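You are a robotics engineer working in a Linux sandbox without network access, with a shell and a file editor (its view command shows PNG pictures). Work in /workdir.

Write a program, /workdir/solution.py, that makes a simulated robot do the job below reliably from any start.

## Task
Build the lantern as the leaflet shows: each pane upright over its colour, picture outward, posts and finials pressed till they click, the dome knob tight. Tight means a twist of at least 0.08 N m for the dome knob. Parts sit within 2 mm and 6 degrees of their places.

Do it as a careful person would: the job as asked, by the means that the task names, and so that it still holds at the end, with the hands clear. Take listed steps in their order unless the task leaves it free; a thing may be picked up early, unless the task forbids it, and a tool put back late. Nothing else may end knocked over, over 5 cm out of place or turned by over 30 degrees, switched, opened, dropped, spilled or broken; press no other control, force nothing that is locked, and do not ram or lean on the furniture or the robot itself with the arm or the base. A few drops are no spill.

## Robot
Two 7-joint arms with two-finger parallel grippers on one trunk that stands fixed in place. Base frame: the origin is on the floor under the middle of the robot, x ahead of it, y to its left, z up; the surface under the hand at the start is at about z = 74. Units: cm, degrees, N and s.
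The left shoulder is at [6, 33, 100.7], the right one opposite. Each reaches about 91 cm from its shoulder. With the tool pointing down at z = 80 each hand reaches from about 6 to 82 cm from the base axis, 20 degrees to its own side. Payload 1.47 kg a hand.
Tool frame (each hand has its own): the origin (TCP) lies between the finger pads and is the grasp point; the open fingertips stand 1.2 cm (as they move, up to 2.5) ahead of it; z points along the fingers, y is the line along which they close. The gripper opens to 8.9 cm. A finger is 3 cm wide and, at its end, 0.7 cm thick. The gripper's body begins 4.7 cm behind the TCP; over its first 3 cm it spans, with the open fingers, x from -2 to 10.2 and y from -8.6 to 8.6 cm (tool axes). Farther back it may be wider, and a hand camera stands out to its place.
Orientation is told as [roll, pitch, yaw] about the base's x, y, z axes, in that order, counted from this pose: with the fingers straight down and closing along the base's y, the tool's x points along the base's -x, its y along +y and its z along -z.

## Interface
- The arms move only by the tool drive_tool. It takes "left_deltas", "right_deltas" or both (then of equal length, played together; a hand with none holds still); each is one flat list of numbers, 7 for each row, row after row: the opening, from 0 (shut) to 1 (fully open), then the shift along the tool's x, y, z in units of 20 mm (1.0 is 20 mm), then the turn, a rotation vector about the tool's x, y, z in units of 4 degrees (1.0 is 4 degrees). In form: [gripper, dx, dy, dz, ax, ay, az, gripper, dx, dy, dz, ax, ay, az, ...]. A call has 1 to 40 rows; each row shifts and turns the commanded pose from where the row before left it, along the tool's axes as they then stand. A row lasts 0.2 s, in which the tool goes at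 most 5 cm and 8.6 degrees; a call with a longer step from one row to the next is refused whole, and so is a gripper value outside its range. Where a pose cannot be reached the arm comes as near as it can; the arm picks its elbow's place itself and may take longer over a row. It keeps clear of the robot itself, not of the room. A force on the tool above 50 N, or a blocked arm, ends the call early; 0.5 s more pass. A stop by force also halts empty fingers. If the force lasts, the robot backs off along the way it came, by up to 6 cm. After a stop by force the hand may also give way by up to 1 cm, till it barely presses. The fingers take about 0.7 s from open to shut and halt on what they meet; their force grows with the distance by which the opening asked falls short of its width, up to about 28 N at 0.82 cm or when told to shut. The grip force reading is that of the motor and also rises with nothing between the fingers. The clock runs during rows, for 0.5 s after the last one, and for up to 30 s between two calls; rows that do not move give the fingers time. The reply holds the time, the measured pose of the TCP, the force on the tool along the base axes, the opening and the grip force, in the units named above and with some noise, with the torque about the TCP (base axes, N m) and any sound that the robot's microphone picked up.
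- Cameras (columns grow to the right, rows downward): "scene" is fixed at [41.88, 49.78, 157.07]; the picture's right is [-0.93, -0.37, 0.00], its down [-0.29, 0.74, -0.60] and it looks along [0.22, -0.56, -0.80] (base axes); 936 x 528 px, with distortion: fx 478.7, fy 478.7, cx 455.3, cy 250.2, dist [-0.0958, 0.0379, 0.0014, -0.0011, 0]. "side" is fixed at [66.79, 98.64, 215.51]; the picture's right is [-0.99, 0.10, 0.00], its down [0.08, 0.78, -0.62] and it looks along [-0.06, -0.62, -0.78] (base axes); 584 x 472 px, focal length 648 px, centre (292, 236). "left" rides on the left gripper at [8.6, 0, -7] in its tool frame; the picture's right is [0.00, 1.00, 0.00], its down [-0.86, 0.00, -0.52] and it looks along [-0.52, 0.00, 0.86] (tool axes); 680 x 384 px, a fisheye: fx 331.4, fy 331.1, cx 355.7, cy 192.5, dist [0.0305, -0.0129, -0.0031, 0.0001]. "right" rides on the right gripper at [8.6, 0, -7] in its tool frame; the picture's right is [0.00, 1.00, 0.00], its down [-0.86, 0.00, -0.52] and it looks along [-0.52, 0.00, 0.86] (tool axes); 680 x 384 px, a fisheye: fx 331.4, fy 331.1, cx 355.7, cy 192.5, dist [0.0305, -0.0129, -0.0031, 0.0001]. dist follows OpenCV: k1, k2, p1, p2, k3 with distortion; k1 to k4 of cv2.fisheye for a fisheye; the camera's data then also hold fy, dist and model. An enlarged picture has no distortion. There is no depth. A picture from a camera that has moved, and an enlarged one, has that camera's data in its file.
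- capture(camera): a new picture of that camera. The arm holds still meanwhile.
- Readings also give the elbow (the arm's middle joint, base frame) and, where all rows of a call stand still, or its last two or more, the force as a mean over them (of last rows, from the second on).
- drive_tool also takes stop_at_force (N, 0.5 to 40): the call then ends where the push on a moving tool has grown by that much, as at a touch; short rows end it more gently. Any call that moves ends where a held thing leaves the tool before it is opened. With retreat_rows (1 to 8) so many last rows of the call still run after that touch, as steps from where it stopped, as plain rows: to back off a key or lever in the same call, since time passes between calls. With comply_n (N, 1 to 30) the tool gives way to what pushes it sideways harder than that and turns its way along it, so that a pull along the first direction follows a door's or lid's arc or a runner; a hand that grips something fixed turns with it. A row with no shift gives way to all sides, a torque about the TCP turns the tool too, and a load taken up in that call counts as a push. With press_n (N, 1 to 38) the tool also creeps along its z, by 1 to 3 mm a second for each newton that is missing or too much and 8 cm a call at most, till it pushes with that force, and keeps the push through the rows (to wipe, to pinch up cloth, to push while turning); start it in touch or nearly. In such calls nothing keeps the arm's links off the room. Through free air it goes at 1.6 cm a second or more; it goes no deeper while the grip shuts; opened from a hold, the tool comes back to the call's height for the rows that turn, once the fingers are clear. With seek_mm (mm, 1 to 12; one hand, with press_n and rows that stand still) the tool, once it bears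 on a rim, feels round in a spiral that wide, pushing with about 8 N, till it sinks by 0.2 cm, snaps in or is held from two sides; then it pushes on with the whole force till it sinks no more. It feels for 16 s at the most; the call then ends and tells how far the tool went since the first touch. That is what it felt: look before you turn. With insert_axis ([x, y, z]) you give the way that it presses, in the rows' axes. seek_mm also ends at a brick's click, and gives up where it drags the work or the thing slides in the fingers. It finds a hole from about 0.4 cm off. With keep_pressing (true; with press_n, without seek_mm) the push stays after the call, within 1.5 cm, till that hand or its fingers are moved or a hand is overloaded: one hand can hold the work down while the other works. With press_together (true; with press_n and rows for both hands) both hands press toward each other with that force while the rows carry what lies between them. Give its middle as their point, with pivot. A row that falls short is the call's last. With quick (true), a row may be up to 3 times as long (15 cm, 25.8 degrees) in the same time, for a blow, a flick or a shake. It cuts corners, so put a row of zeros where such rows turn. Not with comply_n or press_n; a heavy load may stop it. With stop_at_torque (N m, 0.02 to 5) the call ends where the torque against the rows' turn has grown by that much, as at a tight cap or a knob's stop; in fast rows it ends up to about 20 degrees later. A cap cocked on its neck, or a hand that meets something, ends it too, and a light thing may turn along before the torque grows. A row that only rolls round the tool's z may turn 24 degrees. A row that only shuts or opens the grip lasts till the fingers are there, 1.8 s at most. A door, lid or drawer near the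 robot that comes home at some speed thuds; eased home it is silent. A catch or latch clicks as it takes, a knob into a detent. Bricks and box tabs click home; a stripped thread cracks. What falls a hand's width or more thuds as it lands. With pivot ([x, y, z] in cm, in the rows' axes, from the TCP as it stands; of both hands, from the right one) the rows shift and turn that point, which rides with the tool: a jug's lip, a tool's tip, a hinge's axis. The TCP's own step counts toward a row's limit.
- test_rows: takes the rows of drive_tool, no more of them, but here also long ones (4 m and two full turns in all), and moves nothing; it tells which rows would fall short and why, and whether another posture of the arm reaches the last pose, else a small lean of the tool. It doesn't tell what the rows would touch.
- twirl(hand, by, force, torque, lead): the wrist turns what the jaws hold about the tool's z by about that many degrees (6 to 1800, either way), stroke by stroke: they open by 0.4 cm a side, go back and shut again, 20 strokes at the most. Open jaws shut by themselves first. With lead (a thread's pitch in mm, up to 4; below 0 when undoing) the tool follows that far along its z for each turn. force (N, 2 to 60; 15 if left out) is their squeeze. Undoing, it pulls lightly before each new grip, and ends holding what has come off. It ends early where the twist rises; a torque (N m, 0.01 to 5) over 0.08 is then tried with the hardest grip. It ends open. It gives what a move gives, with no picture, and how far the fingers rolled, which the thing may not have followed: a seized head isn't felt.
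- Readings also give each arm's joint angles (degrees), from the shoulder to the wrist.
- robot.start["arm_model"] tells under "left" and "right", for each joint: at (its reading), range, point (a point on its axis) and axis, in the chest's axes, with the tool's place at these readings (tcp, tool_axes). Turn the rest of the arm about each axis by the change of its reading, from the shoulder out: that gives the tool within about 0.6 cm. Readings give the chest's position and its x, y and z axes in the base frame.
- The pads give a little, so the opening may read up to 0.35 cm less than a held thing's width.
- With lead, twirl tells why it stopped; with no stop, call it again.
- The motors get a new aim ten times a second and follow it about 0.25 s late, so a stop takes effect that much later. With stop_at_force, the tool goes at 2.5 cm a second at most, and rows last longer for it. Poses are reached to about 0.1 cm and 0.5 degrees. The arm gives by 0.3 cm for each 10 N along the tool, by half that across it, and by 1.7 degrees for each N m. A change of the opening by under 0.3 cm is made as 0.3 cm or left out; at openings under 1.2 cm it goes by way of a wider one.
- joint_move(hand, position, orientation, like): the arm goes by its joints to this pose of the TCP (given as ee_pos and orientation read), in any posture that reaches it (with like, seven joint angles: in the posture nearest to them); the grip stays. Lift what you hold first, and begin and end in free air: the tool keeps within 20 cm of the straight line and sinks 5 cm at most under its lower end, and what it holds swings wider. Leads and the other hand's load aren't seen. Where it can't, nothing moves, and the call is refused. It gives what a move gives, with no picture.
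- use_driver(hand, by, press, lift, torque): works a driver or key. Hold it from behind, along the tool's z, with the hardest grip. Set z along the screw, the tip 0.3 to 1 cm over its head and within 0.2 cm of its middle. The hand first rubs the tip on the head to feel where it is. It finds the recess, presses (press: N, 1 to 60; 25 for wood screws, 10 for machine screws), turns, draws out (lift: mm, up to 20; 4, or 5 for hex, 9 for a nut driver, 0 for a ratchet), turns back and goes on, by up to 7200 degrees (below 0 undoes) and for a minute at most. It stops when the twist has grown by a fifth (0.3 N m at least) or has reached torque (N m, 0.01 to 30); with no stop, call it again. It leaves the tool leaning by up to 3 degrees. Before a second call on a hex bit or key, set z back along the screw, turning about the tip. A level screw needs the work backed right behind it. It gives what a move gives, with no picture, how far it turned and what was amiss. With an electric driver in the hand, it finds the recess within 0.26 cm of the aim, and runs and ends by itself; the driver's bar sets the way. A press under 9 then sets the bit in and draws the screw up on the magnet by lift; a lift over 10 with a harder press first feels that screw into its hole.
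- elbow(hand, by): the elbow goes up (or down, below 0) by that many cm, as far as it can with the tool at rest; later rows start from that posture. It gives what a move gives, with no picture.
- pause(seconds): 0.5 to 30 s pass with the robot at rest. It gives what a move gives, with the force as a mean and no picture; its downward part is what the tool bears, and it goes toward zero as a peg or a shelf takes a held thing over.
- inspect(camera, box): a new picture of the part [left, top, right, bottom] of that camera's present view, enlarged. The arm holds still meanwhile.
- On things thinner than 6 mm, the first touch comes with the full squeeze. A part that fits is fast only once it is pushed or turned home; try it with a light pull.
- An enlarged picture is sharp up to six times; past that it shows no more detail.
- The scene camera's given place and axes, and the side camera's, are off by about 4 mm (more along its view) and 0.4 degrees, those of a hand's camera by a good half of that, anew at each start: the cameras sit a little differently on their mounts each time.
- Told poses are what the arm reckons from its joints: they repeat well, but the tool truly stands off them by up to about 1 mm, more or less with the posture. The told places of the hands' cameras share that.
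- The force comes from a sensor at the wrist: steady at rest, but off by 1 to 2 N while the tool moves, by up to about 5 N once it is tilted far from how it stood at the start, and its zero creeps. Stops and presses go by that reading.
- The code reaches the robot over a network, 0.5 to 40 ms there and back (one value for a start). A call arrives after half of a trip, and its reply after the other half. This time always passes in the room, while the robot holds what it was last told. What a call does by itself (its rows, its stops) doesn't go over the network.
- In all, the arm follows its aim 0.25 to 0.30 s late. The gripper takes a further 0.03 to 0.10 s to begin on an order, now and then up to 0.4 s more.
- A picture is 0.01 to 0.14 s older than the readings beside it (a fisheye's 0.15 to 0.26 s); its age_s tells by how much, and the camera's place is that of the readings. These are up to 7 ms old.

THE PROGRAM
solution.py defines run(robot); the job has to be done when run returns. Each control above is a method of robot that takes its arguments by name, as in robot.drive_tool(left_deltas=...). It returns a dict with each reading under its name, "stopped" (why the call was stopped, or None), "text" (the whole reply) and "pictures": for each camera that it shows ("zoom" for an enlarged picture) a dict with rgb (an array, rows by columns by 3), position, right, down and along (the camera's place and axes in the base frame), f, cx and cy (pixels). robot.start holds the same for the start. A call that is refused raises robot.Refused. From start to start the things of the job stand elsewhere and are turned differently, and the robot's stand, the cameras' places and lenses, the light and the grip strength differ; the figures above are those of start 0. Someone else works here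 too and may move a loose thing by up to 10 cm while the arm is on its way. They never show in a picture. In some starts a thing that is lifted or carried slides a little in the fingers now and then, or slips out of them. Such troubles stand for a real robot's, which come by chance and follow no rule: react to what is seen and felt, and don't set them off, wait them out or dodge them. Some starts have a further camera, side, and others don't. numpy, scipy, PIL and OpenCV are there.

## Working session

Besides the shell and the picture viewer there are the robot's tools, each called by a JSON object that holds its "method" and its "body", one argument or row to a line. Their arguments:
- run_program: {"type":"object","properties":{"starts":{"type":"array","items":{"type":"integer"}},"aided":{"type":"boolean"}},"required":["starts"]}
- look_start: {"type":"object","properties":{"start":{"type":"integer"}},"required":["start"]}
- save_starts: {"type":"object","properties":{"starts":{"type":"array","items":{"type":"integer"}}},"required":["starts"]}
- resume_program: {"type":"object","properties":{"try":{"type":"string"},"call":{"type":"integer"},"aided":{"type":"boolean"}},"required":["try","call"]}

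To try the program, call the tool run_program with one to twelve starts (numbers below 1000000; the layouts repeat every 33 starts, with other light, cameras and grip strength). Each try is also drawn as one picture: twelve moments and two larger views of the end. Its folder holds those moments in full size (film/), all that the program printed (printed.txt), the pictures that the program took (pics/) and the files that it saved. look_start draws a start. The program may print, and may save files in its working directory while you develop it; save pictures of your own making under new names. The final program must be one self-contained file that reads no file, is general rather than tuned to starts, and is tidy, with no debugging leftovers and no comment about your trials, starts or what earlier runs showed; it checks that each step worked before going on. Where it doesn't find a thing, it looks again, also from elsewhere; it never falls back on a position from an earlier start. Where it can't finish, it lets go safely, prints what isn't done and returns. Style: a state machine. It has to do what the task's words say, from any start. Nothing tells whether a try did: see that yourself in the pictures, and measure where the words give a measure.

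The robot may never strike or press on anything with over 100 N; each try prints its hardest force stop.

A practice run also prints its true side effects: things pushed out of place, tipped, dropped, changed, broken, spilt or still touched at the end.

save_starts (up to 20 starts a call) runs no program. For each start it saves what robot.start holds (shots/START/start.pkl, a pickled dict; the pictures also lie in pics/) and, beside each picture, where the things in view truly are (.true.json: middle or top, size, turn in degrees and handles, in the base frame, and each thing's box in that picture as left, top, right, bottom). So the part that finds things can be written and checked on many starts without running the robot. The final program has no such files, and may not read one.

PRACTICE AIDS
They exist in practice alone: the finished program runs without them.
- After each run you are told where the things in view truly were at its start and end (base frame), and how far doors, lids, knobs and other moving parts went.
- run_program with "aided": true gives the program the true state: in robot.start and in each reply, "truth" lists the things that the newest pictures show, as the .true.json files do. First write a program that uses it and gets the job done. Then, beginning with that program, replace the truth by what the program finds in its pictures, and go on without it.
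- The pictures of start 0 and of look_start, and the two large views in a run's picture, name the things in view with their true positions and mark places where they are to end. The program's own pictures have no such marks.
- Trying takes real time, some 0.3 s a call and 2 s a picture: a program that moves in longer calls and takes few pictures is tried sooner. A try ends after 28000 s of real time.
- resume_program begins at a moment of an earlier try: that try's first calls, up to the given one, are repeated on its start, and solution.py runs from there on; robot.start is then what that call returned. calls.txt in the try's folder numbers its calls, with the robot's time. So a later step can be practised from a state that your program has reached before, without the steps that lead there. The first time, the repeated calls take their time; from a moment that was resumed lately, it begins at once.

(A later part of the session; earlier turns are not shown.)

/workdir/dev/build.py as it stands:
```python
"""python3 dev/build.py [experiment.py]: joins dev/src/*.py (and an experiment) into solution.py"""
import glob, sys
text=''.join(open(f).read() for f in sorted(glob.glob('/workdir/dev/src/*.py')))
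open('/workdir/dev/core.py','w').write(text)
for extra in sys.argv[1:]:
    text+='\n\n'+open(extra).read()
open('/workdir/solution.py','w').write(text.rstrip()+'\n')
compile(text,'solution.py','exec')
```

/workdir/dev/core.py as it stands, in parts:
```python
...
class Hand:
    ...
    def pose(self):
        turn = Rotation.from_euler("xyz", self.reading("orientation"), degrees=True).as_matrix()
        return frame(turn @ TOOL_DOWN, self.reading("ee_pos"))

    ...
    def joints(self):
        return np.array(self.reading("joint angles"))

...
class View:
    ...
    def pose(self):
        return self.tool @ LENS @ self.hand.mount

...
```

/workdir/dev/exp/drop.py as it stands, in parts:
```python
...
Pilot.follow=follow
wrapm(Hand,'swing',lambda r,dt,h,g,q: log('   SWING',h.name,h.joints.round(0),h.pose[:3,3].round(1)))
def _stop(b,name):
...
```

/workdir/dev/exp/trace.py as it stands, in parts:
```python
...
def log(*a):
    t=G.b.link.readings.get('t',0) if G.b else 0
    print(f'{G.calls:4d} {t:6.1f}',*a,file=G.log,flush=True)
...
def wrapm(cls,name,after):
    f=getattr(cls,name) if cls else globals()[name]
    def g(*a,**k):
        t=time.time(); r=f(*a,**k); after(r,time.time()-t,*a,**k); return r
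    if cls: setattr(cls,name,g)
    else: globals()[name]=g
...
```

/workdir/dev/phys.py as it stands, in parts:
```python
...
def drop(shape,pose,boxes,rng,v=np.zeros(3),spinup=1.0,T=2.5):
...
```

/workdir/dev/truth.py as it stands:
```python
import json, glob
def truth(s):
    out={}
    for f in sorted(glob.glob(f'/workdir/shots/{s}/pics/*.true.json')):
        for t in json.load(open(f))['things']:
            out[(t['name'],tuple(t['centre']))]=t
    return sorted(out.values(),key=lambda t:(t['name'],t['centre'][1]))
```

```bash
cd /workdir; cat dev/src/65_plan.py
```

```text
# ---------------------------------------------------------------------------------------------
# Choosing how to grip a part and where to put it
# ---------------------------------------------------------------------------------------------

APPROACH = 6.0  # how far back from its grip a hand looks at a part
HOVER = 3.5  # how far over the lantern a part is first measured in the fingers
STANDING_LEAN = 69  # the lean of the tool that sets a part on its foot


@dataclass
class Handling:
    """How a kind of part is gripped and joined."""

    waist: float  # the height on the part at which the pads hold it
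    floor: float  # the height on the part down to which the fingertips may go
    turns: range  # the headings that the tool may have on it
    enter: float  # its height over its seat when it meets the lantern
    proof: float  # its height over its seat when it has surely gone in
    rest: float  # its height over its seat when it is let go
    fastened: bool = False  # whether it is pressed or screwed home after that


HANDLING = {
    TEA_LIGHT.name: Handling(1.7, 0.75, ANY_TURN, 1.0, 0.65, 0.4),
    POST.name: Handling(8.2, 6.3, range(0, 360, 90), 0.9, 0.45, 0.1, True),
    PANE.name: Handling(8.2, 6.3, range(90, 360, 180), 10.0, 9.2, 0.0),
    ROOF.name: Handling(4.3, 3.35, ANY_TURN, 0.8, 0.35, 0.0),
    FINIAL.name: Handling(1.2, 0.3, ANY_TURN, 0.8, 0.45, 0.2, True),
    KNOB.name: Handling(1.4, 0.6, ANY_TURN, 1.0, 0.75, 0.6, True),
}


@dataclass
class Grasp:
    """A way to hold a part: its pose in the tool frame, and the fingers' gap on it and around it."""

    hold: np.ndarray
    width: float
    opening: float
    cost: float
    flush: bool = False  # whether the fingertips have to be right on the ground
    least: float = np.inf  # the gap that is left if the part turns as the fingers close


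class Aim(Enum):
    JOIN = auto()
    SET_DOWN = auto()
    OFFER = auto()
    DRAG = auto()


@dataclass
class Job:
    """One part to be taken to a goal by one hand: to a seat, to a place on the mat or in a rack,
    to where the other hand takes it over, or along the mat into the open."""

    hand: Hand
    part: Thing
    grasp: Grasp
    aim: Aim
    goal: np.ndarray
    seat: np.ndarray
    way: list = ()  # the poses that lead the empty hand to the part

    @property
    def heights(self):
        """How high over its goal the part is at the end, and when it arrives."""
        how = HANDLING[self.part.shape.name]
        return {Aim.JOIN: (how.rest, how.enter + HOVER),
                Aim.SET_DOWN: (0.0, HOVER + 1.0)}.get(self.aim, (0.0, 0.0))

    def tool(self, height):
        """The tool's pose with the part so high over its goal."""
        return moved(self.goal, Z * height) @ inv(self.grasp.hold)


def hold_at(rotation, point, contact):
    """The hold in which the tool has this rotation on the part, whose point is at the contact."""
    return frame(rotation.T, contact) @ turned(0, -point)


def top_grasps(shape, leans=(0, -10, 10, -20, 20, -30, 30, -40, 40)):
    """Grasps from above on an upright part."""
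    how = HANDLING[shape.name]
    for turn, lean, offset in itertools.product(how.turns, leans, (0.0, 0.7)):
        cos, sin, _ = level(abs(lean))
        depth = (how.waist - how.floor - (1.5 - offset) * sin) / cos
        if depth > 0.4 and (lean or not offset):
            contact = (-np.sign(lean) * offset, 0, fingertip(shape.width) - depth)
            yield Grasp(hold_at(aimed(turn, lean), Z * how.waist, contact), shape.width,
                        shape.width + 1.6, 0.12 * abs(lean) + 0.5 * (lean > 0) + offset)


def pressing_grasps(shape):
    """Ways to set the shut fingertips on a part's top."""
    for turn, lean in itertools.product(ANY_TURN, (0, -10, 10, -20, 20, -30, 30)):
        contact = (-np.sign(lean) * 1.0, 0.35, fingertip(0.0))
        yield Grasp(hold_at(aimed(turn, lean), Z * heights(shape.boxes)[1], contact), 0.0, 0.0,
                    0.2 * abs(lean))


def side_grasps(shape, turns, tilts, offsets):
    """Grasps on a round part that lies with its x axis down. The fingers close across it or, by
    the turn, more or less along it. A tilt is a roll about the tool's x and a slant about its y."""
    rim = np.array([(0, side * radius, z) for z, radius in shape.profile for side in (-1, 1)]
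                   + [Z * heights(shape.boxes)[1]])
    for turn, (roll, slant), offset, play in itertools.product(turns, tilts, offsets, (1.4, 0.7)):
        square = aimed(180, 90) @ spin(Z * turn)
        width = np.ptp(rim @ square[:, 1])
        ends = [rim[along > along.max() - 0.03].mean(0) for along in np.outer((1, -1), rim @ square[:, 1])]
        rotation = square @ spin(X * roll) @ spin(Y * -slant)
        down, skew = rotation[0], abs((ends[0] - ends[1]) @ square[:, 0])
        corner = 1.5 * abs(down[0]) - offset * down[0] + (width + play + 1.4) / 2 * abs(down[1])
        deepest = (shape.width / 2 - 0.12 - corner) / down[2]
        for depth in {deepest, min(deepest, 0.35), min(deepest, 0.2)}:
            if depth > 0.19 and abs(offset) + skew / 2 < 1.35:
                hold = hold_at(rotation, np.mean(ends, 0), (offset, 0, fingertip(width) - depth))
                cost = (0.05 * (abs(roll) + abs(slant)) + 0.5 * abs(offset) + 1.2 / depth - 0.7 * play
                        + 1.5 * (turn % 180 > 0) + 2 * skew)
                yield Grasp(hold, width, width + play, cost, least=shape.width)


@functools.cache
def standing_grasps(shape):
    """The grasps on a lying round part that can set it on its foot."""
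    tilts = [(0, 0), (0, 10), (0, 20), (-10, 0), (10, 0)]
    return [grasp for grasp in side_grasps(shape, [0], tilts, [-0.6]) if grasp.cost < 5.0]


def flank_grasp(turn, lean, waist, width, beyond, play, cost):
    """A grasp across a part's axis, with a corner of the fingertips so far beyond that axis."""
    cos, sin, _ = level(lean).round(6)
    depth = (beyond - 0.8 * abs(cos)) / abs(sin)
    contact = (0.7 * np.sign(cos * sin), 0, fingertip(width) - depth)
    return Grasp(hold_at(aimed(turn, lean), Z * waist, contact), width, width + play, cost,
                 beyond < 0.1)


def fallen_post_grasps():
    for turn, side, lean, waist, beyond, play in itertools.product(
            SIDES.values(), (1, -1), range(50, 131, 20), (9.2, 8.0, 6.5, 4.5, 2.5, 0.9),
            (0.65, 0.35), (1.6, 0.8)):
        cost = 5.9 + 0.02 * abs(lean - 70) + 0.3 * abs(8.0 - waist) - 2 * beyond - play
        yield flank_grasp(turn, side * lean, waist, POST.width, beyond, play, cost)


def fallen_pane_grasps():
    """Grasps from edge to edge, and by the faces from any side."""
    for turn, lean, waist, beyond in itertools.product(
            (0, 180), (90, -90, 65, -65, 115, -115), np.linspace(1.5, 8.4, 5), (0.9, 0.45, 0.05)):
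        cost = 3.9 + 0.3 * abs(waist - 4.95) + 0.01 * abs(abs(lean) - 90) / beyond - beyond
        yield flank_grasp(turn, lean, waist, 8.5, beyond, FULL_OPENING - 8.5, cost)
    for turn, lean, inset in itertools.product((90, 270), range(0, 360, 20), (3.2, 1.6)):
        for point in pane_ring(inset)[::2]:
            hold = hold_at(aimed(turn, lean), point, Z * fingertip(PANE.width))
            if clearance(hold @ PANE.boxes, gripper(PANE.width)[SEEN_BOXES - 1:]) > 1.2:
                yield Grasp(hold, PANE.width, PANE.width + 1.6, 4.2 - 0.7 * inset)


@functools.cache
def grasps_on(shape, fallen):
    """The ways to grip a part that is upright or one that is not."""
    if shape.profile and fallen:
        tilts = [(-10, 0), (10, 0), *((0, slant) for slant in range(-60, 61, 15))]
        return list(side_grasps(shape, range(0, 360, 15), tilts, (0.0, -1.0, 1.0)))
    more = {POST: fallen_post_grasps, PANE: fallen_pane_grasps}.get(shape)
    return [*top_grasps(shape), *(more() if more and fallen else ())]


def grasps_of(part):
    """The ways to grip a part as it stands or lies, but not from below."""
    grasps = grasps_on(part.shape, part.lies if part.shape.profile else part.fallen)
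    return [grasp for grasp in grasps if part.pose[2, :3] @ grasp.hold[2, :3] < 0.1]


def dragging_grasps(part):
    """Ways to set the shut fingertips on a part that lies."""
    body = part.boxes[0]
    up, *sides = sorted(body[:3, :3].T, key=lambda half: -abs(unit(half)[2]))
    for shares in itertools.product(*((0, -0.6, 0.6) if norm(half) > 3 else (0,) for half in sides)):
        point = part.middle + up * np.sign(up[2]) + np.dot(shares, sides)
        for turn, lean in itertools.product(ANY_TURN, (0, -15, 15, -30, 30)):
            hold = hold_at(aimed(turn, lean), point, (-np.sign(lean) * 1.4, 0, fingertip(0.0)))
            yield Grasp(hold @ part.pose, 0.0, 0.0, 0.05 * abs(lean) + 2 * norm(shares))


class Planner:
    """Finds grasps and goals that the arms reach and that leave the gripper room."""

    def __init__(self, pilot, bench):
        self.pilot, self.bench = pilot, bench
        self.doubt = 0.0
        self.dice = np.random.default_rng(0)

    def effort(self, hand, tool, rise):
        """How awkward it is to work at this pose. After failures, doubt varies the choice."""
        return (hand.chain.effort(tool, backed(tool, APPROACH), moved(tool, Z * rise))
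                + 0.4 * hand.parked + self.doubt * self.dice.random())

    def lift(self, part):
        """How far a part has to be lifted to come free."""
        if self.pilot.holder:
            return 0.0
        others = boxes_of(self.bench.known(part))
        return next((rise for rise in np.arange(1.5, 16, 0.5)
                     if clearance(turned(0, Z * rise) @ part.boxes, others) > 0.6), 1.5)

    def has_room(self, grasp, tool, rise, obstacles, supports, margin):
        """Whether the open gripper can come and go, and the shut one rise, at this pose."""
        opened, shut = gripper(grasp.opening), gripper(grasp.width)
        if clearance(tool @ np.concatenate([opened, shut]), supports) < 0.08:
            return False
        boxes = [swept([backed(tool, back) for back in np.linspace(0, APPROACH, 4)], opened),
                 swept([moved(tool, Z * up) for up in np.linspace(0, rise, 3)], shut)]
        return clearance(np.concatenate(boxes), obstacles) > margin

    def grips(self, part, grasps, margin):
        """The hands and grasps with which the part is or can be gripped, the best first."""
        bench, holder, lift = self.bench, self.pilot.holder, self.lift(part)
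        supports = [bench.table, bench.mat] + [bench.host] * (part.seat is not None)
        obstacles, supports = boxes_of(bench.known(part, *supports)), boxes_of(supports)
        if holder:
            yield holder, Grasp(holder.hold, holder.width, min(holder.width + 1.4, FULL_OPENING), 0.0)
            obstacles = np.concatenate([obstacles, holder.pose @ holder.body])
        tools = [part.pose @ inv(grasp.hold) for grasp in grasps]
        options = [(grasp.cost + self.effort(hand, tool, lift), hand, grasp, tool)
                   for hand in self.pilot.hands if hand is not holder
                   for grasp, tool in zip(grasps, tools)]
        for hand, grasp, tool in easiest(options):
            if self.has_room(grasp, tool, lift, obstacles, supports, margin):
                yield hand, grasp

    def placings(self, hand, part, grasp, aim, goals, margin):
        """Jobs for those of the goals, each a cost, a pose and a seat, that the hand can get to."""
        bench, options = self.bench, []
        supports = [bench.table, bench.mat] + [bench.host] * (aim is Aim.JOIN)
        obstacles, supports = boxes_of(bench.known(part, *supports)), boxes_of(supports)
        loose = boxes_of(bench.known(part, *bench.members))
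        for cost, goal, seat in goals:
            job = Job(hand, part, grasp, aim, goal, seat)
            low, high = job.heights
            options.append((cost + self.effort(hand, job.tool(low), high - low), job, low, high))
        for job, low, high in easiest(options):
            if (self.has_room(grasp, job.tool(low), high - low, obstacles, supports, margin)
                    and (aim is not Aim.JOIN or clearance(job.goal @ part.shape.boxes, loose) > 0)):
                yield job

    def rehearse(self, job):
        """Finds ways for the job, and asks the robot whether the arm can go them."""
        hand, part, grasp, pilot = job.hand, job.part, job.grasp, self.pilot
        pilot.park(pilot.other(hand))
        grip, (low, high) = part.pose @ inv(grasp.hold), job.heights
        ways = [([], hand.joints)] if hand.part else pilot.routes(
            hand, hand.pose, hand.joints, backed(grip, APPROACH), gripper(grasp.opening), NO_BOXES,
            self.bench.known(), pilot.in_the_way(hand))
        for job.way, joints in ways:
            onward = pilot.routes(hand, moved(grip, Z * self.lift(part)), joints, job.tool(high),
                                  gripper(grasp.width), grasp.hold @ part.shape.boxes,
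                                  self.bench.known(part))
            for way, _ in [([], joints)] if job.aim is Aim.DRAG else itertools.islice(onward, 3):
                poses = thinned(job.way, 16) + leeway(grip)
                if not pilot.other(hand).part:
                    poses += thinned(way, 16) + leeway(job.tool(low))
                if hand.can_follow(poses):
                    return True
        return False

    def plan(self, part, aim, grasps, goals, patience=None):
        """The best job that takes the part to one of goals(hand, grasp), or None. A part that is
        held changes hands only to be built in."""
        grasps = [] if self.pilot.holder and aim is not Aim.JOIN else list(grasps)
        for margin in (0.8, 0.25 / (1 + 2 * self.doubt)):
            for hand, grasp in itertools.islice(self.grips(part, grasps, margin), patience):
                jobs = self.placings(hand, part, grasp, aim, goals(hand, grasp), margin)
                for job in itertools.islice(jobs, 2):
                    if self.rehearse(job):
                        return job
        return None

    def joining(self, part):
        """A job that builds the part in, best so that both cameras see it well, from two sides."""
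        def goals(hand, grasp):
            for seat in seats:
                pose = self.bench.seat_pose(seat)
                over = moved(pose, Z * (HANDLING[part.shape.name].enter + 1.2))
                eye = apply(over @ inv(grasp.hold), LENS[:3, 3])
                alike = abs(unit(flat(eye - pose[:3, 3])) @ unit((26, 40 * hand.side, 0)))
                yield alike + 3 * hidden(eye, over[None, :3, 3], blockers)[0], pose, seat

        if part.shape.profile and part.lies and not self.pilot.holder:
            return None
        blockers = self.bench.blockers(part)
        for seats in self.bench.free_seats(part):
            job = self.plan(part, Aim.JOIN, grasps_of(part), goals)
            if job:
                return job
        return None

    def standing_up(self, part):
        """A job that sets a round part that lies on its foot, with the tool nearly level."""
        def goals(hand, grasp):
            for turn in (90, 105, 120, 135, 150):
                rotation = aimed(turn * hand.side, STANDING_LEAN) @ grasp.hold[:3, :3]
                yield from ((cost + 0.02 * abs(turn - 110), resting(part.shape, rotation, spot), None)
                            for cost, spot in spots if angle(rotation[:, 2], Z) < 26)

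        if not (part.shape.profile and (part.lies or self.pilot.holder)):
            return None
        spots = self.bench.free_spots(part)
        return self.plan(part, Aim.SET_DOWN, standing_grasps(part.shape), goals, 8)

    def offering(self, part):
        """A job that holds a fallen part out for the other hand to take it from above. That should
        be the hand that is nearer to the lantern."""
        def goals(hand, grasp):
            taker, body = self.pilot.other(hand), inv(grasp.hold) @ gripper(grasp.width)
            takes = [inv(take.hold) for take in top_grasps(part.shape, [0]) if hand is giver
                     and clearance(inv(take.hold) @ gripper(take.opening), body) > 0.8]
            for middle, tilt, turn in itertools.product(middles if takes else (), (0, 25, 50), ANY_TURN):
                rotation = spin(X * tilt * hand.side) @ spin(Z * turn)
                pose = frame(rotation, middle - rotation @ part.shape.middle)
                pointing = flat(rotation @ grasp.hold[2, :3])
                if not is_at(part, pose, 4.0, 30):
                    yield (min(self.effort(taker, pose @ take, 0.0) for take in takes) + 0.02 * tilt
                           + 0.05 * angle(pointing, Y * taker.side) + 0.1 * middle[2]), pose, None

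        bench = self.bench
        if not (part.fallen or self.pilot.holder):
            return None
        room, obstacles = box((-6, -6, -8), (6, 6, 6))[None], boxes_of(bench.known(part))
        middles = [middle for middle in np.array(list(itertools.product((38, 45), (-7, 0, 7), (13, 17, 22))))
                   + Z * bench.mat_top if clearance(turned(0, middle) @ room, obstacles) > 0]
        seat = bench.seat_pose(bench.free_seats(part)[-1][0])[:3, 3]
        for giver in sorted(self.pilot.hands, key=lambda hand: -norm(hand.chain.shoulder - seat)):
            job = self.plan(part, Aim.OFFER, grasps_of(part), goals)
            if job:
                return job
        return None

    def moving(self, part):
        """A job that takes a part to where both hands reach it and have room. It is laid down flat
        or else as it was picked up."""
        bench, shape = self.bench, part.shape
        obstacles, spots = boxes_of(bench.known(part)), bench.free_spots(part)
        goals = [(0.1 * pose[0, 3] - 10, pose, None) for pose in bench.slots(part) if shape is PANE]
        for rotation, extra in ((settled(part.pose), 0.0), (part.pose[:3, :3], 0.4)):
            for (cost, spot), turn in itertools.product(spots, range(0, 360, 60)):
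                pose = resting(shape, spin(Z * turn) @ rotation, spot + Z * extra)
                if ((shape is not PANE or abs(rotation[2, 0]) > 0.7)
                        and clearance(pose @ shape.boxes, obstacles) > 1.0):
                    laid = Thing(shape, pose)
                    bench.tidy(laid)
                    goals.append((cost + 8 * extra + 6 * self.hemmed_in(part, laid), pose, None))
        goals = [goal for goal in goals if self.pilot.holder or gap(goal[1], part.pose) > 3]
        return self.plan(part, Aim.SET_DOWN, grasps_of(part), lambda hand, grasp: goals, 8)

    def dragging(self, part):
        """A job that slides a part that cannot be gripped along the ground, to where it has room."""
        def goals(hand, grasp):
            body = inv(grasp.hold) @ gripper(0.0)
            return [(cost, way[-1], None) for cost, way in ways
                    if clearance(swept(way, body), things) > 0.4]

        bench, shape, ways = self.bench, part.shape, []
        things = boxes_of(bench.known(part))
        obstacles = np.concatenate([things, bench.mat.boxes])
        contact = min(0.0, clearance(part.boxes, obstacles))
        inland = np.maximum(np.abs(part.middle - bench.mat.middle), (13, 30, 0))
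        for turn, length in itertools.product(range(0, 360, 15), (3, 5, 8, 12)):
            way = blend(part.pose, moved(part.pose, length * level(turn)), shift=1.0)
            spot = flat(apply(way[-1], shape.middle))
            laid = Thing(shape, resting(shape, settled(part.pose), spot + Z * bench.ground(spot)))
            bench.tidy(laid)
            if (clearance(swept(way, shape.boxes), obstacles) > contact - 0.12
                    and (np.abs(spot - bench.mat.middle) <= inland)[:2].all()):
                room = clearance(laid.boxes, things)
                cramped = room < 0 or self.hemmed_in(part, laid)
                if self.doubt or not cramped:
                    ways.append((0.1 * length - room + 6 * cramped + 0.1 * spot[0], way))
        if self.pilot.holder or not ways:
            return None
        return self.plan(part, Aim.DRAG, dragging_grasps(part), goals, 100)

    def next_job(self, part, fumbled):
        """The job that takes the part farthest toward its seat or, if that has gone wrong, the one
        that best leads to a new grip. A part whose turn has not come is only set out ready."""
        means = [self.joining, self.standing_up, self.offering, self.moving]
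        if part not in self.bench.step:
            means = [self.standing_up, self.moving]
        elif fumbled:
            means.reverse()
        return next(filter(None, (plan(part) for plan in (*means, self.dragging))), None)

    def hemmed_in(self, part, laid):
        """Whether there would be no good grip on a part that is so laid. A round part has to have
        one beside the finished lantern."""
        bench, shape = self.bench, part.shape
        things = bench.known(part)
        grasps = (grasp for grasp in grasps_on(shape, laid.fallen) if grasp.cost < 3.9)
        if shape.profile:
            things = [bench.finished, *bench.known(part, bench.roof, *bench.posts, *bench.panes.values())]
            grasps = standing_grasps(shape) if laid.lies else top_grasps(shape, (0, -10))
        obstacles, supports = boxes_of(things), boxes_of([bench.table, bench.mat])
        tools = ((grasp, laid.pose @ inv(grasp.hold)) for grasp in grasps
                 if laid.pose[2, :3] @ grasp.hold[2, :3] < -0.7)
        return not any(max(hand.chain.slack(tool) for hand in self.pilot.hands) > 4
                       and self.has_room(grasp, tool, 1.5, obstacles, supports, 1.0)
                       for grasp, tool in tools)
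```

```bash
cd /workdir; cat dev/src/50_bench.py; cat dev/exp/trace.py dev/exp/resume.py
```

```text
# ---------------------------------------------------------------------------------------------
# What is known of the things on the table
# ---------------------------------------------------------------------------------------------

TABLE_HEIGHT = 74.0
GOOD_FIT = 0.3  # the share of an outline that has to lie on edges of the pictures
FAIR_FIT = 0.42  # that share for a thing whose place is open
SURE_FIT = 0.6  # the share at which a search need not go on


def boxes_of(things):
    return np.concatenate([NO_BOXES, *(thing.boxes for thing in things)])


def levelled(pose, height):
    """The pose set upright at this height."""
    return frame(spin(arc(pose[:3, 2], Z)) @ pose[:3, :3], (*pose[:2, 3], height))


def settled(pose):
    """The nearest rotation that has one side flat on the ground."""
    rotation = pose[:3, :3]
    up = max((*rotation.T, *-rotation.T), key=lambda axis: axis[2])
    return spin(arc(up, Z)) @ rotation


def resting(shape, rotation, spot):
    """The pose in which a part with this rotation touches the ground, its middle over the spot."""
    if shape.profile:
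        up, aside = rotation[2, 2], norm(rotation[2, :2])
        lowest = min(z * up - radius * aside for z, radius in shape.profile)
    else:
        lowest = heights(frame(rotation) @ shape.boxes)[0]
    return frame(rotation, spot - Z * lowest - flat(rotation @ shape.middle))


def is_at(part, pose, shift, turn):
    """Whether the part is within so many cm and degrees of the pose."""
    error = inv(pose) @ part.pose
    twist = angle(error[:3, 2], Z) if part.shape.profile else norm(spin_of(error[:3, :3]))
    return twist < turn and norm(part.middle - apply(pose, part.shape.middle)) < shift


class Bench:
    """The things on the table. A thing whose place is not known has no pose."""

    def __init__(self):
        self.table = Thing(TABLE, turned(0, Z * TABLE_HEIGHT))
        self.mat, self.leaflet = Thing(MAT), Thing(LEAFLET)
        self.base, self.roof = Thing(BASE, seat=np.eye(4)), Thing(ROOF)
        self.tea_light, self.knob = Thing(TEA_LIGHT), Thing(KNOB)
        self.posts = [Thing(POST) for _ in range(4)]
        self.finials = [Thing(FINIAL) for _ in range(4)]
        self.panes = {colour: Thing(PANE) for colour in PANE_HUES}
        self.racks = [Thing(POST_RACK), Thing(PANE_RACK), Thing(PANE_RACK)]
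        self.steps = [[self.tea_light], self.posts, *([pane] for pane in self.panes.values()),
                      [self.roof], self.finials, [self.knob]]
        self.things = [self.base, self.roof, *self.posts, self.leaflet, *self.racks,
                       *self.panes.values(), self.tea_light, self.knob, *self.finials]

    @property
    def mat_top(self):
        return self.table.pose[2, 3] + MAT_THICKNESS

    @property
    def host(self):
        """The part of the lantern that the next parts go onto."""
        return self.base if self.roof.seat is None else self.roof

    @property
    def members(self):
        return [thing for thing in self.things if thing.seat is not None]

    @property
    def step(self):
        """The parts that are left of the leaflet's next step."""
        left = ([part for part in step if part.seat is None] for step in self.steps)
        return next(filter(None, left), [])

    @property
    def finished(self):
        """The room that the finished lantern will take."""
        return Thing(LANTERN, self.base.pose)

    def known(self, *without):
        return [thing for thing in self.things if thing.pose is not None and thing not in without]

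    def blockers(self, *without):
        """The boxes of what may hide a thing from a camera."""
        return boxes_of(self.known(self.leaflet, *without))

    def scene(self, part):
        """The corners of the part and of what it goes onto."""
        return np.concatenate([self.host.corners, part.corners])

    def ceiling(self, things):
        """A height that none of the things comes up to but the leaflet, wherever they stand."""
        if self.mat.pose is None:
            return TABLE_HEIGHT + 30
        tops = [heights(thing.boxes)[1] for thing in things if thing is not self.leaflet]
        return max(self.mat_top + 11.5, *tops)

    def set_height(self, mat_top):
        rise = Z * (mat_top - self.mat_top)
        self.table.pose, self.mat.pose = moved(self.table.pose, rise), moved(self.mat.pose, rise)

    def ground(self, points):
        """The height of the mat or the table under the points."""
        on_mat = (np.abs(apply(np.linalg.inv(self.mat.boxes[0]), points)[..., :2]) < 1).all(-1)
        return self.table.pose[2, 3] + MAT_THICKNESS * on_mat

    def seat_pose(self, seat):
        return self.host.pose @ inv(self.host.seat) @ seat

    def free_seats(self, part):
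        """For each place that the part may go to, the farthest first, its seats there."""
        corners = [apply(quarter, (CORNER, CORNER, 0)) for quarter in QUARTERS]
        corners.sort(key=lambda corner: -apply(self.base.pose, corner) @ (1, 0.1, 0))
        if part in self.posts:
            places, turns = [corner + Z * 2.0 for corner in corners], SIDES.values()
        elif part in self.finials:
            places, turns = [corner + Z * 12.6 for corner in corners], ANY_TURN
        elif part is self.roof:
            places, turns = [Z * 11.2], SIDES.values()
        elif part in (self.tea_light, self.knob):
            places, turns = [Z * (15.8 if part is self.knob else 1.0)], ANY_TURN
        else:
            side = next(SIDES[colour] for colour, pane in self.panes.items() if pane is part)
            places, turns = [CORNER * level(side) + Z * 2.0], [side]
        return [[turned(turn, place) for turn in turns] for place in places
                if all(norm(member.seat[:3, 3] - place) > 0.5 for member in self.members)]

    def free_spots(self, part):
        """Places on the mat with room around them, also beside the finished lantern. Each has a
        cost, which is low near the lantern's front and high near the mat's edge."""
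        obstacles = np.concatenate([boxes_of(self.known(part)), grown(self.finished.boxes, 3.4)])
        room, spots = column(1.4, 1.4, 0.0, 3.0)[None], []
        for x, y in itertools.product(np.arange(-13, 14, 2), np.arange(-30, 31, 2.5)):
            spot = apply(self.mat.pose, (x, y, MAT_THICKNESS))
            if clearance(turned(0, spot) @ room, obstacles) > 1.9:
                spots.append((0.06 * norm(flat(spot - self.base.middle + 12 * X))
                              + 0.3 * max(abs(x) - 8, abs(y) - 24, 0), spot))
        return spots

    def slots(self, pane):
        """Poses in the racks at which the pane would not meet another one."""
        others = boxes_of(other for other in self.known(pane) if other.shape is PANE)
        poses = [rack.pose @ turned(turn, (0, y, 0.6)) for rack in self.racks[1:]
                 if rack.pose is not None for y in np.linspace(-5.4, 5.4, 10) for turn in (0, 180)]
        return [pose for pose in poses if clearance(grown(pose @ PANE.boxes, 0.6), others) > 0]

    def move_lantern(self, host_pose):
        self.host.pose = host_pose
        for member in self.members:
            member.pose = self.seat_pose(member.seat)

    def fit_lantern(self, views, enough=GOOD_FIT):
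        """Corrects the lantern's pose by views of it. Tells whether they show it there."""
        host = self.host
        before = host.pose
        self.move_lantern(levelled(before, self.mat_top + host.seat[2, 3]))
        guides = [host] + [post for post in self.posts if post.seat is not None and host is self.base]
        sigma = (0.3, 0.3, 0.15, 0.4, 0.4, 1.5)
        found = refine(guides, views, self.blockers(*guides), host.pose, sigma) > enough
        self.move_lantern(host.pose if found else before)
        return found

    def align(self, own, other):
        """Finds the lantern in one view and moves the other to agree. Gives those that show it."""
        if not self.fit_lantern([own]):
            raise Trouble("the lantern is not where it was")
        host = self.host.pose
        if not self.fit_lantern([other]):
            return [own]
        other.tool = host @ inv(self.host.pose) @ other.tool
        self.move_lantern(host)
        return [own, other]

    def fit_loose(self, thing, views):
        """Corrects a loose thing's pose by views of it. Tells whether it is still in its place."""
        before = thing.pose
        lean = 2.5 if thing.fallen or thing.shape in (PANE, TEA_LIGHT) else 0.7
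        support = refine([thing], views, self.blockers(thing), turned(0, thing.middle),
                         (0.35, 0.35, 0.05, lean, lean, 6))
        self.tidy(thing)
        return (support > FAIR_FIT and is_at(thing, before, 1.0, 20)
                and angle(thing.pose[:3, 0], before[:3, 0]) < 20)

    def fit_held(self, hand, views):
        """Finds how the part sits in the hand's fingers."""
        part, fits = hand.part, []
        pivot = backed(hand.pose, 1.0 - fingertip(hand.width))
        for slide in (1.0, 3.0, 6.0):
            part.pose = hand.pose @ hand.hold
            sigma = (0.3 * slide, 0.12, 0.4 * slide, 0.7, 3.0 * slide, 0.7)
            support = refine([part], views, self.blockers(part), pivot, sigma)
            fits.append((support - 0.02 * slide, part.pose))
        support, part.pose = max(fits, key=lambda fit: fit[0])
        if support < GOOD_FIT:
            raise Trouble(f"the {part.shape.name} is not to be made out in the fingers")
        if part.shape is PANE:
            read_picture(part, views, self.blockers(part))
        hand.hold = inv(hand.pose) @ part.pose

    def sits(self, part, seat, height, view):
        """Whether the view shows the part so high over this seat."""
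        self.fit_lantern([view])
        expected = moved(self.seat_pose(seat), Z * height)
        seen = Thing(part.shape, expected)
        support = refine([seen], [view], self.blockers(part), frame(expected[:3, :3], seen.middle),
                         (0.15, 0.15, 0.15, 1.5, 1.5, 1.5))
        return support > GOOD_FIT and is_at(seen, expected, 0.35, 5)

    def tidy(self, thing):
        """Sets a thing flat on the ground if it nearly is. A round thing that lies gets its x axis
        turned down, one that stands gets it turned ahead."""
        shape, axis = thing.shape, thing.pose[:3, 2]
        if shape.profile:
            rotation = axes(np.cross(Z, axis), axis) if thing.lies else spin(arc(Z, axis))
            thing.pose = frame(rotation, thing.pose[:3, 3])
        if shape.looks and not (shape.profile and thing.lies):
            for height in (self.table.pose[2, 3], self.mat_top):
                pose = resting(shape, settled(thing.pose), flat(thing.middle) + Z * height)
                if is_at(thing, pose, 0.4, 8 if shape.profile else 2.5):
                    thing.pose = pose

    def is_possible(self, part):
        """Whether the part can be where it seems to be: on something, and not in another part."""
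        others = self.known(part)
        parts = boxes_of(other for other in others if other.shape.looks and other is not self.host)
        return (clearance(part.boxes, boxes_of([self.table, self.mat, *others])) < 0.7
                and clearance(turned(0, part.middle) @ box((-0.4,) * 3, (0.4,) * 3)[None], parts) > 0)

    def guesses(self, thing, chart, near):
        """For each place where the thing may be, the starts of a fit; the likeliest place first."""
        shape = thing.shape
        if thing.pose is not None and shape.looks:
            yield [(thing.pose, ASKEW)]
        if shape is PANE and self.slots(thing):
            yield [(pose, IN_SLOT) for pose in self.slots(thing)]
        for stance in STANCES[shape.name]:
            for place in itertools.islice(chart.places(stance, near), 3):
                yield [(place @ start, sigma) for start, sigma in stance.starts]
        if thing in self.step:
            yield [(self.seat_pose(seats[0]), ASKEW) for seats in self.free_seats(thing)]
        for look in shape.looks if thing.seat is None else ():
            for clue in itertools.islice(chart.clues(shape, look, self.base.middle), 4):
                yield chart.hunt(shape, look, clue)

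    def find(self, thing, chart, enough=FAIR_FIT, near=None):
        """Looks for the thing in the chart till a fit is good enough, and takes the best one."""
        ground = self.table.pose[2, 3] if thing is self.mat else self.ground(chart.points)
        chart.points[..., 2] = ground + (0.0 if thing.seat is None else thing.seat[2, 3])
        best, pose = FAIR_FIT, thing.pose
        for starts in self.guesses(thing, chart, near):
            support = best_fit(thing, starts, chart.views, self.blockers(thing))
            self.tidy(thing)
            loose = thing.shape.looks and thing.seat is None
            if support > best and (not loose or self.is_possible(thing)):
                best, pose = support + 0.03, thing.pose
            if best > enough:
                break
        thing.pose = pose
        return best > FAIR_FIT

    def find_lantern(self, chart):
        """Looks for the lantern, first where it was. Tells whether it was found."""
        host, before = self.host, self.host.pose
        if before is not None and self.fit_lantern(chart.views, SURE_FIT):
            return True
        for member in self.members:
            member.pose = None
        found = self.find(host, chart, SURE_FIT)
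        if found and host is self.roof:
            host.pose = min((host.pose @ quarter for quarter in QUARTERS),
                            key=lambda pose: angle(pose[:3, 0], before[:3, 0]))
        if found or before is not None:
            self.move_lantern(levelled(host.pose if found else before, self.mat_top + host.seat[2, 3]))
        return found

    def find_bearings(self, chart):
        if not (self.find(self.mat, chart) and self.find_lantern(chart)):
            raise Trouble("the mat or the lantern is not to be seen")

    def survey(self, views):
        """Finds every thing in views of the whole table. Tells which were not found."""
        chart = Chart(views)
        self.find_bearings(chart)
        known = self.known(self.leaflet, *self.members)
        for thing in known:
            if not self.fit_loose(thing, views) or thing.shape.looks and not self.is_possible(thing):
                thing.pose = None
        for thing in self.known():
            chart.cover(thing)
        for thing in self.things:
            near = self.mat.middle + 25 * X if thing is self.leaflet else None
            if thing is self.racks[0] and not known and self.posts[0].pose is not None:
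                near = self.posts[0].middle
            if thing.pose is None and self.find(thing, chart, SURE_FIT if known else FAIR_FIT, near):
                chart.cover(thing)
        self.tell_panes_apart(views)
        return [thing for thing in self.things if thing.pose is None]

    def tell_panes_apart(self, views):
        """Deals the poses of the loose panes out to the colours that their pictures have."""
        loose = {colour: pane for colour, pane in self.panes.items() if pane.seat is None}
        hues = [np.zeros(3) if pane.pose is None else read_picture(pane, views, self.blockers(pane))
                for pane in loose.values()]
        order = max(itertools.permutations(loose), key=lambda colours: sum(
            hue @ PANE_HUES[colour] for hue, colour in zip(hues, colours)))
        for colour, pose in zip(order, [pane.pose for pane in loose.values()]):
            loose[colour].pose = pose

    def find_again(self, part, views):
        """Looks for a part near its last place in close views of that place."""
        last = part.middle
        chart = Chart(views, last[:2] - 9, last[:2] + 9)
        for other in self.known(part):
            chart.cover(other)
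        if len(views) < 2 or not self.find(part, chart, SURE_FIT + 0.15):
            part.pose = None
            raise Trouble(f"the {part.shape.name} is not where it was")
        if part.shape is PANE:
            read_picture(part, views, self.blockers(part))
import pickle, os, time, sys, traceback
np.set_printoptions(precision=2,suppress=True,linewidth=200)
os.makedirs('keep',exist_ok=True)
class G: b=None; state='init'; calls=0; views=[]; log=open('keep/log.txt','w'); t0=time.time(); stop=None; cpu=0
def log(*a):
    t=G.b.link.readings.get('t',0) if G.b else 0
    print(f'{G.calls:4d} {t:6.1f}',*a,file=G.log,flush=True)
def snapshot():
    b=G.b; B=b.bench; j=b.job
    return dict(things=[(t.pose,t.seat) for t in (B.table,B.mat,*B.things)],state=G.state,call=G.calls,
        hands={h.name:dict(pose=h.pose,width=h.width,mount=h.mount,gain=h.gain,hold=h.hold,joints=h.joints,parked=h.parked,opening=h.opening,part=B.things.index(h.part) if h.part else None) for h in b.pilot.hands},
        job=j and dict(hand=j.hand.name,part=B.things.index(j.part),grasp=vars(j.grasp),goal=j.goal,seat=j.seat),fast=[t.fast for t in B.things],truth=b.link.readings.get('truth'))
def wrapm(cls,name,after):
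    f=getattr(cls,name) if cls else globals()[name]
    def g(*a,**k):
        t=time.time(); r=f(*a,**k); after(r,time.time()-t,*a,**k); return r
    if cls: setattr(cls,name,g)
    else: globals()[name]=g
def _view(r,dt,v,pic,hand):
    G.views.append(dict(data={k:x for k,x in G.pic.items() if k!='rgb'},focal=pic['f'],hand=hand.name,snap=snapshot())); log(f'   view {len(G.views)-1} {hand.name} f={pic["f"]:.0f}')
wrapm(View,'__init__',_view)
def _call(r,dt,link,name,**k):
    G.calls+=1
    if name in('capture','inspect'): G.pic=r['pictures']['zoom' if name=='inspect' else k['camera']]
    if r.get('heard'): log('   HEARD',r['heard'])
    if r.get('stopped'): log('   stopped',name,str(r['stopped'])[:150])
    if name=='test_rows' and 'fall short' in r['text']: log('   test:',r['text'][:230])
    if name=='twirl': log('   twirl',r.get('fingers rolled'),r.get(k['hand']+'_ee_pos'),r.get(k['hand']+'_force'),r.get(k['hand']+'_finger_gap'))
wrapm(Link,'call',_call)
_refine=refine
def refine(things,views,blockers,pivot,sigma,*a,**k):
    before=things[0].pose; s=_refine(things,views,blockers,pivot,sigma,*a,**k)
    if sys._getframe(1).f_code.co_name!='best_fit':
        e=inv(pivot)@things[0].pose@inv(before)@pivot
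        log(f'   fit {things[0].shape.name} x{len(views)} support {s:.2f}',e[:3,3],spin_of(e[:3,:3]).round(1))
    return s
_feel=Hand.feel_down
def feel(h,depth,limit,**k):
    z=h.pose[2,3]; p=h.pose[:2,3]; c=G.calls; r=_feel(h,depth,limit,**k); log(f'   feel {depth:.2f} left {r:.2f} z {h.pose[2,3]:.2f} force',h.force.round(1),'aside',h.pose[:2,3]-p,'calls',G.calls-c); return r
Hand.feel_down=feel
wrapm(Hand,'grip',lambda r,dt,h,o: log(f'   grip {o:.2f} -> {h.width:.2f}',h.force.round(1)))
wrapm(Pilot,'fly',lambda r,dt,p,h,g,*a: log(f'   fly {h.name} {r} {dt:.0f}s',g[:3,3].round(1),f'lean {angle(g[:3,2],-Z):.0f} cam {heading(g[:3,0]):.0f}',h.joints.round(0),f'slack {h.chain.slack(g):.1f}'))
wrapm(Bench,'find_again',lambda r,dt,B,t,v: log(f'   found {t.shape.name}',t.middle,f'tilt {t.tilt:.0f} heading {heading(t.pose[:3,2]):.0f} {dt:.1f}s'))
def _survey(r,dt,B,v):
    log('   survey missing',[t.shape.name for t in r],f'{dt:.0f}s')
    log('     '+' | '.join(f'{t.shape.name[:6]} {t.middle.round(1).tolist()} t{t.tilt:.0f} h{heading(t.pose[:3,2 if t.lies else 0]):.0f}' for t in [B.mat]+B.known() if t.seat is None or t is B.base))
    G.views[-1]['after']=snapshot()
wrapm(Bench,'survey',_survey)
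wrapm(Pilot,'follow',lambda r,dt,p,h,w: log(f'   follow {h.name} {len(w)} rows top {max(x[2,3] for x in w):.0f}',w[-1][:3,3].round(1),h.joints.round(0)))
for _n in ('joining','standing_up','offering','moving'):
    wrapm(Planner,_n,lambda r,dt,p,t,_n=_n: (r or dt>1) and log(f'   plan {_n} {t.shape.name} {bool(r)} {dt:.0f}s'))
_bf=best_fit
def best_fit(thing,starts,views,blockers):
    s=_bf(thing,starts,views,blockers)
    if G.b and G.b.failures: log(f'     guess {thing.shape.name} n{len(starts)} {s:.2f}',thing.middle.round(1),f't{thing.tilt:.0f}')
    return s
def _wrap_state(name):
    f=getattr(Builder,name)
    def g(b):
        G.b=b; G.state=name; j=b.job
        log(name.upper(),f'[{time.time()-G.t0:.0f}s]',*((j.part.shape.name,j.hand.name,j.aim.name,j.goal[:3,3].round(1),f'cost {j.grasp.cost:.1f} lean {angle(j.grasp.hold[2,:3],-Z):.0f} w {j.grasp.width}') if name=='pick' else ()))
        if G.stop and G.stop(b,name): return State.DONE
        try: return f(b)
        except Trouble as e: log('!! TROUBLE',e); save(); raise
    setattr(Builder,name,g)
for s in State:
    if s is not State.DONE: _wrap_state(s.name.lower())
def save(): pickle.dump(dict(views=G.views,last=snapshot()),open('keep/trace.pkl','wb'))
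_run=run
def run(robot):
    try: _run(robot)
    except Exception: log(traceback.format_exc()); raise
    finally: save(); print(f'[{G.calls} calls, {len(G.views)} views, {time.time()-G.t0:.0f}s real, t={G.b.link.readings["t"]:.0f}]')
# practice only: takes the bench from an earlier trace; /tmp/resume holds: folder call until [failures]
_folder,_call,_until,*_rest=open('/tmp/resume').read().split(); _call=int(_call)
def _run(robot):
    if 'arm_model' not in robot.start: robot.start['arm_model']=pickle.load(open('/workdir/shots/0/start.pkl','rb'))['arm_model']
    d=pickle.load(open(f'/workdir/runs/{_folder}/keep/trace.pkl','rb')); snap=next((v['snap'] for v in d['views'] if v['snap']['call']>_call),d['last'])
    b=G.b=Builder(robot); B=b.bench; b.calibrated=True
    for t,(p,s) in zip((B.table,B.mat,*B.things),snap['things']): t.pose,t.seat=p,s
    for t,f in zip(B.things,snap['fast']): t.fast=f
    for h in b.pilot.hands: h.mount,h.gain=snap['hands'][h.name]['mount'],snap['hands'][h.name]['gain']
    goal=len(B.members)+int(_until); G.stop=lambda b,name: name in('choose','recover') and (len(B.members)>=goal and all(p.fast for p in B.members) or b.failures>=int((_rest or [4])[0]))
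    b.failures=1; first=[1]; survey=b.survey
    b.survey=lambda: (first and first.pop() and b.recover(),survey())[1]
    b.run()
```

```bash
cd /workdir; python3 - <<'E'
import sys; sys.path.insert(0,'dev')
s=open('dev/exp/drop.py').read().replace("lambda r,dt,h,g,q: log('   SWING'","lambda r,dt,h,q: log('   SWING'")
s=s.replace("wrapm(Hand,'swing',lambda r,dt,h,q: log('   SWING',h.name,h.joints.round(0),h.pose[:3,3].round(1)))\n","")
open('dev/exp/drop.py','w').write(s)
s=open('dev/exp/trace.py').read()
s=s.replace("for _n in ('joining','standing_up','offering','moving'):","wrapm(Hand,'swing',lambda r,dt,h,q: log('   SWING',h.name,h.joints.round(0),h.pose[:3,3].round(1)))\nfor _n in ('joining','standing_up','offering','moving','dragging'):")
s=s.replace("if name=='pick' else ()","if name in('pick','drag') else ()")
open('dev/exp/trace.py','w').write(s)
E
cat /tmp/l.sh; grep -n "TROUBLE\|DROP\|SLOT" runs/027_start401/keep/log.txt; (python3 dev/build.py; time python3 dev/plantest.py 0 1 6 13 17 23 8 2>&1 | tail -12)
```

```text
#!/bin/bash
# l.sh START k before after : log around the k-th TROUBLE
L=$(ls -d /workdir/runs/*_start$1 | tail -1)/keep/log.txt
n=$(grep -n "TROUBLE" $L | sed -n ${2}p | cut -d: -f1); a=$((n-$3)); [ $a -lt 1 ] && a=1
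sed -n "$a,$((n+$4))p" $L | grep -v "${5:-  follow \| x7 }" | cut -c1-${6:-200}
1:   0    0.0 SLOT 10 {'finial': (0.7, 1), 'dome knob': (1, 1)}
162: 172  301.3 !! TROUBLE the finial slipped out of the fingers
263: 262  475.8 !! TROUBLE the right hand falls short of its goal
304: 341  573.8 !! TROUBLE the post did not click
369: 415  696.9 !! TROUBLE the post did not click
447: 502  846.5 !! TROUBLE the post slipped out of the fingers
851:1021 1653.3 DROP finial row 25/26 [ 4.6  4.8 17.7]
852:1022 1654.8 !! TROUBLE the finial slipped out of the fingers
933:1100 1791.4 DROP finial row 21/23 [ 4.8 -4.4 17.9]
934:1101 1793.0 !! TROUBLE the finial slipped out of the fingers
979:1136 1851.0 !! TROUBLE the finial is not to be seen
1033:1178 1939.5 !! TROUBLE the finial is not where it was
1167:1334 2208.3 DROP finial row 15/18 [-4.8  4.5 17.9]
1168:1335 2209.8 !! TROUBLE the finial slipped out of the fingers
1282:1433 2376.1 !! TROUBLE the finial is not where it was
1331:1467 2441.9 !! TROUBLE the finial is not where it was
1386:1504 2516.6 !! TROUBLE the finial is not to be seen or not to be gripped
1442:1540 2605.1 !! TROUBLE the finial is not where it was
1494:1577 2681.8 !! TROUBLE the finial is not where it was
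0 [59.  1.] 8s tests 48 swings 12 carries 20 h 10.0 J:tea :L[10°/180>10°/180 c1.2] [-15  -1]>sul[-16 -10] [-9 -8]>sul[-14  -5] || J:post:R[10°/-90>10°/180 c1.2]
1 [64.  6.] 8s tests 50 swings 12 carries 20 h 10.2 [-11  -8]>sul[-10 -17] || J:post:R[20°/-90>20°/180 c2.4] J:post:R[20°/-90>20°/180 c2.4] press10 J:post:R[10°/-90>10°/180 c1.2] J:pane:L[10°/-90>10°/90 c1.2] J:roof:R[10°/157>10°/-120 c1.2] J:fini:L[10°/180>10°/180 c1.2] press10
6 [64.  1.] 10s tests 70 swings 8 carries 21 h 9.6 [9 0]>sur[-14   2] [10 -5]>mvr[ -1 -15] || J:post:R[20°/-90>20°/180 c2.4] press10 J:post:R[10°/-90>10°/180 c1.2] press10 J:pane:L[20°/90>20°/-90 c2.9] J:pane:L[10°/90>10°/180 c1.2] J:roof:R[10°/150>10°/-120 c1.2] J:fini:R[20°/150>20°/-150 c2.4] press10 J:fini:R[10°/-180>10°/180 c1.2] press10 J:dome:R[10°/150>10°/180 c1.2]
13 [64. -4.] 9s tests 57 swings 16 carries 22 h 9.6 [-10   3]>sur[-14   0] [-14 -35]>mvr[-13  -4] || J:post:R[10°/-90>10°/180 c1.2] press10 S:pane:L[0°/90>0°/-90 c0.0] J:pane:R[20°/-90>20°/-90 c2.4] J:pane:L[20°/90>20°/180 c2.4] J:fini:R[10°/150>10°/180 c1.2] press10 press10 J:fini:R[10°/120>10°/180 c1.2]
17 [64. -9.] 6s tests 48 swings 4 carries 21 h 9.0 [-15  -6]>sur[-16 -25] || press10 S:pane:L[0°/90>0°/-90 c0.0] J:pane:R[10°/-90>10°/-90 c1.2] J:pane:L[30°/90>30°/180 c3.6] S:fini:R[0°/-33>69°/75 c1.4] J:fini:R[10°/150>10°/180 c1.2] press10
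23 [64. -9.] 10s tests 51 swings 8 carries 21 h 9.5 [-21 -24]>mvr[-14  -1] [ 9 -8]>sur[-4 22] [13  2]>sur[-14 -15] || press10 S:pane:L[0°/90>0°/-90 c0.0] J:pane:R[10°/-90>10°/-90 c1.2] J:pane:L[30°/90>30°/180 c3.6] J:fini:R[10°/150>10°/180 c1.2] press10 S:fini:R[0°/89>69°/60 c1.4] J:fini:L[10°/-150>10°/180 c1.2]
8 [49. -4.] 12s tests 54 swings 4 carries 22 h 9.1 J:tea :L[10°/-120>10°/-30 c1.2] [-17  -2]>sul[-16 -22] [-21 -18]>mvl[-14   1] [  4 -12]>mvr[ -1 -17] || J:roof:R[10°/-12>10°/180 c1.2] S:fini:L[10°/-82>69°/-90 c3.1] S:fini:R[0°/-125>69°/75 c1.4]
real	1m2.451s
user	1m2.138s
sys	0m0.321s
```

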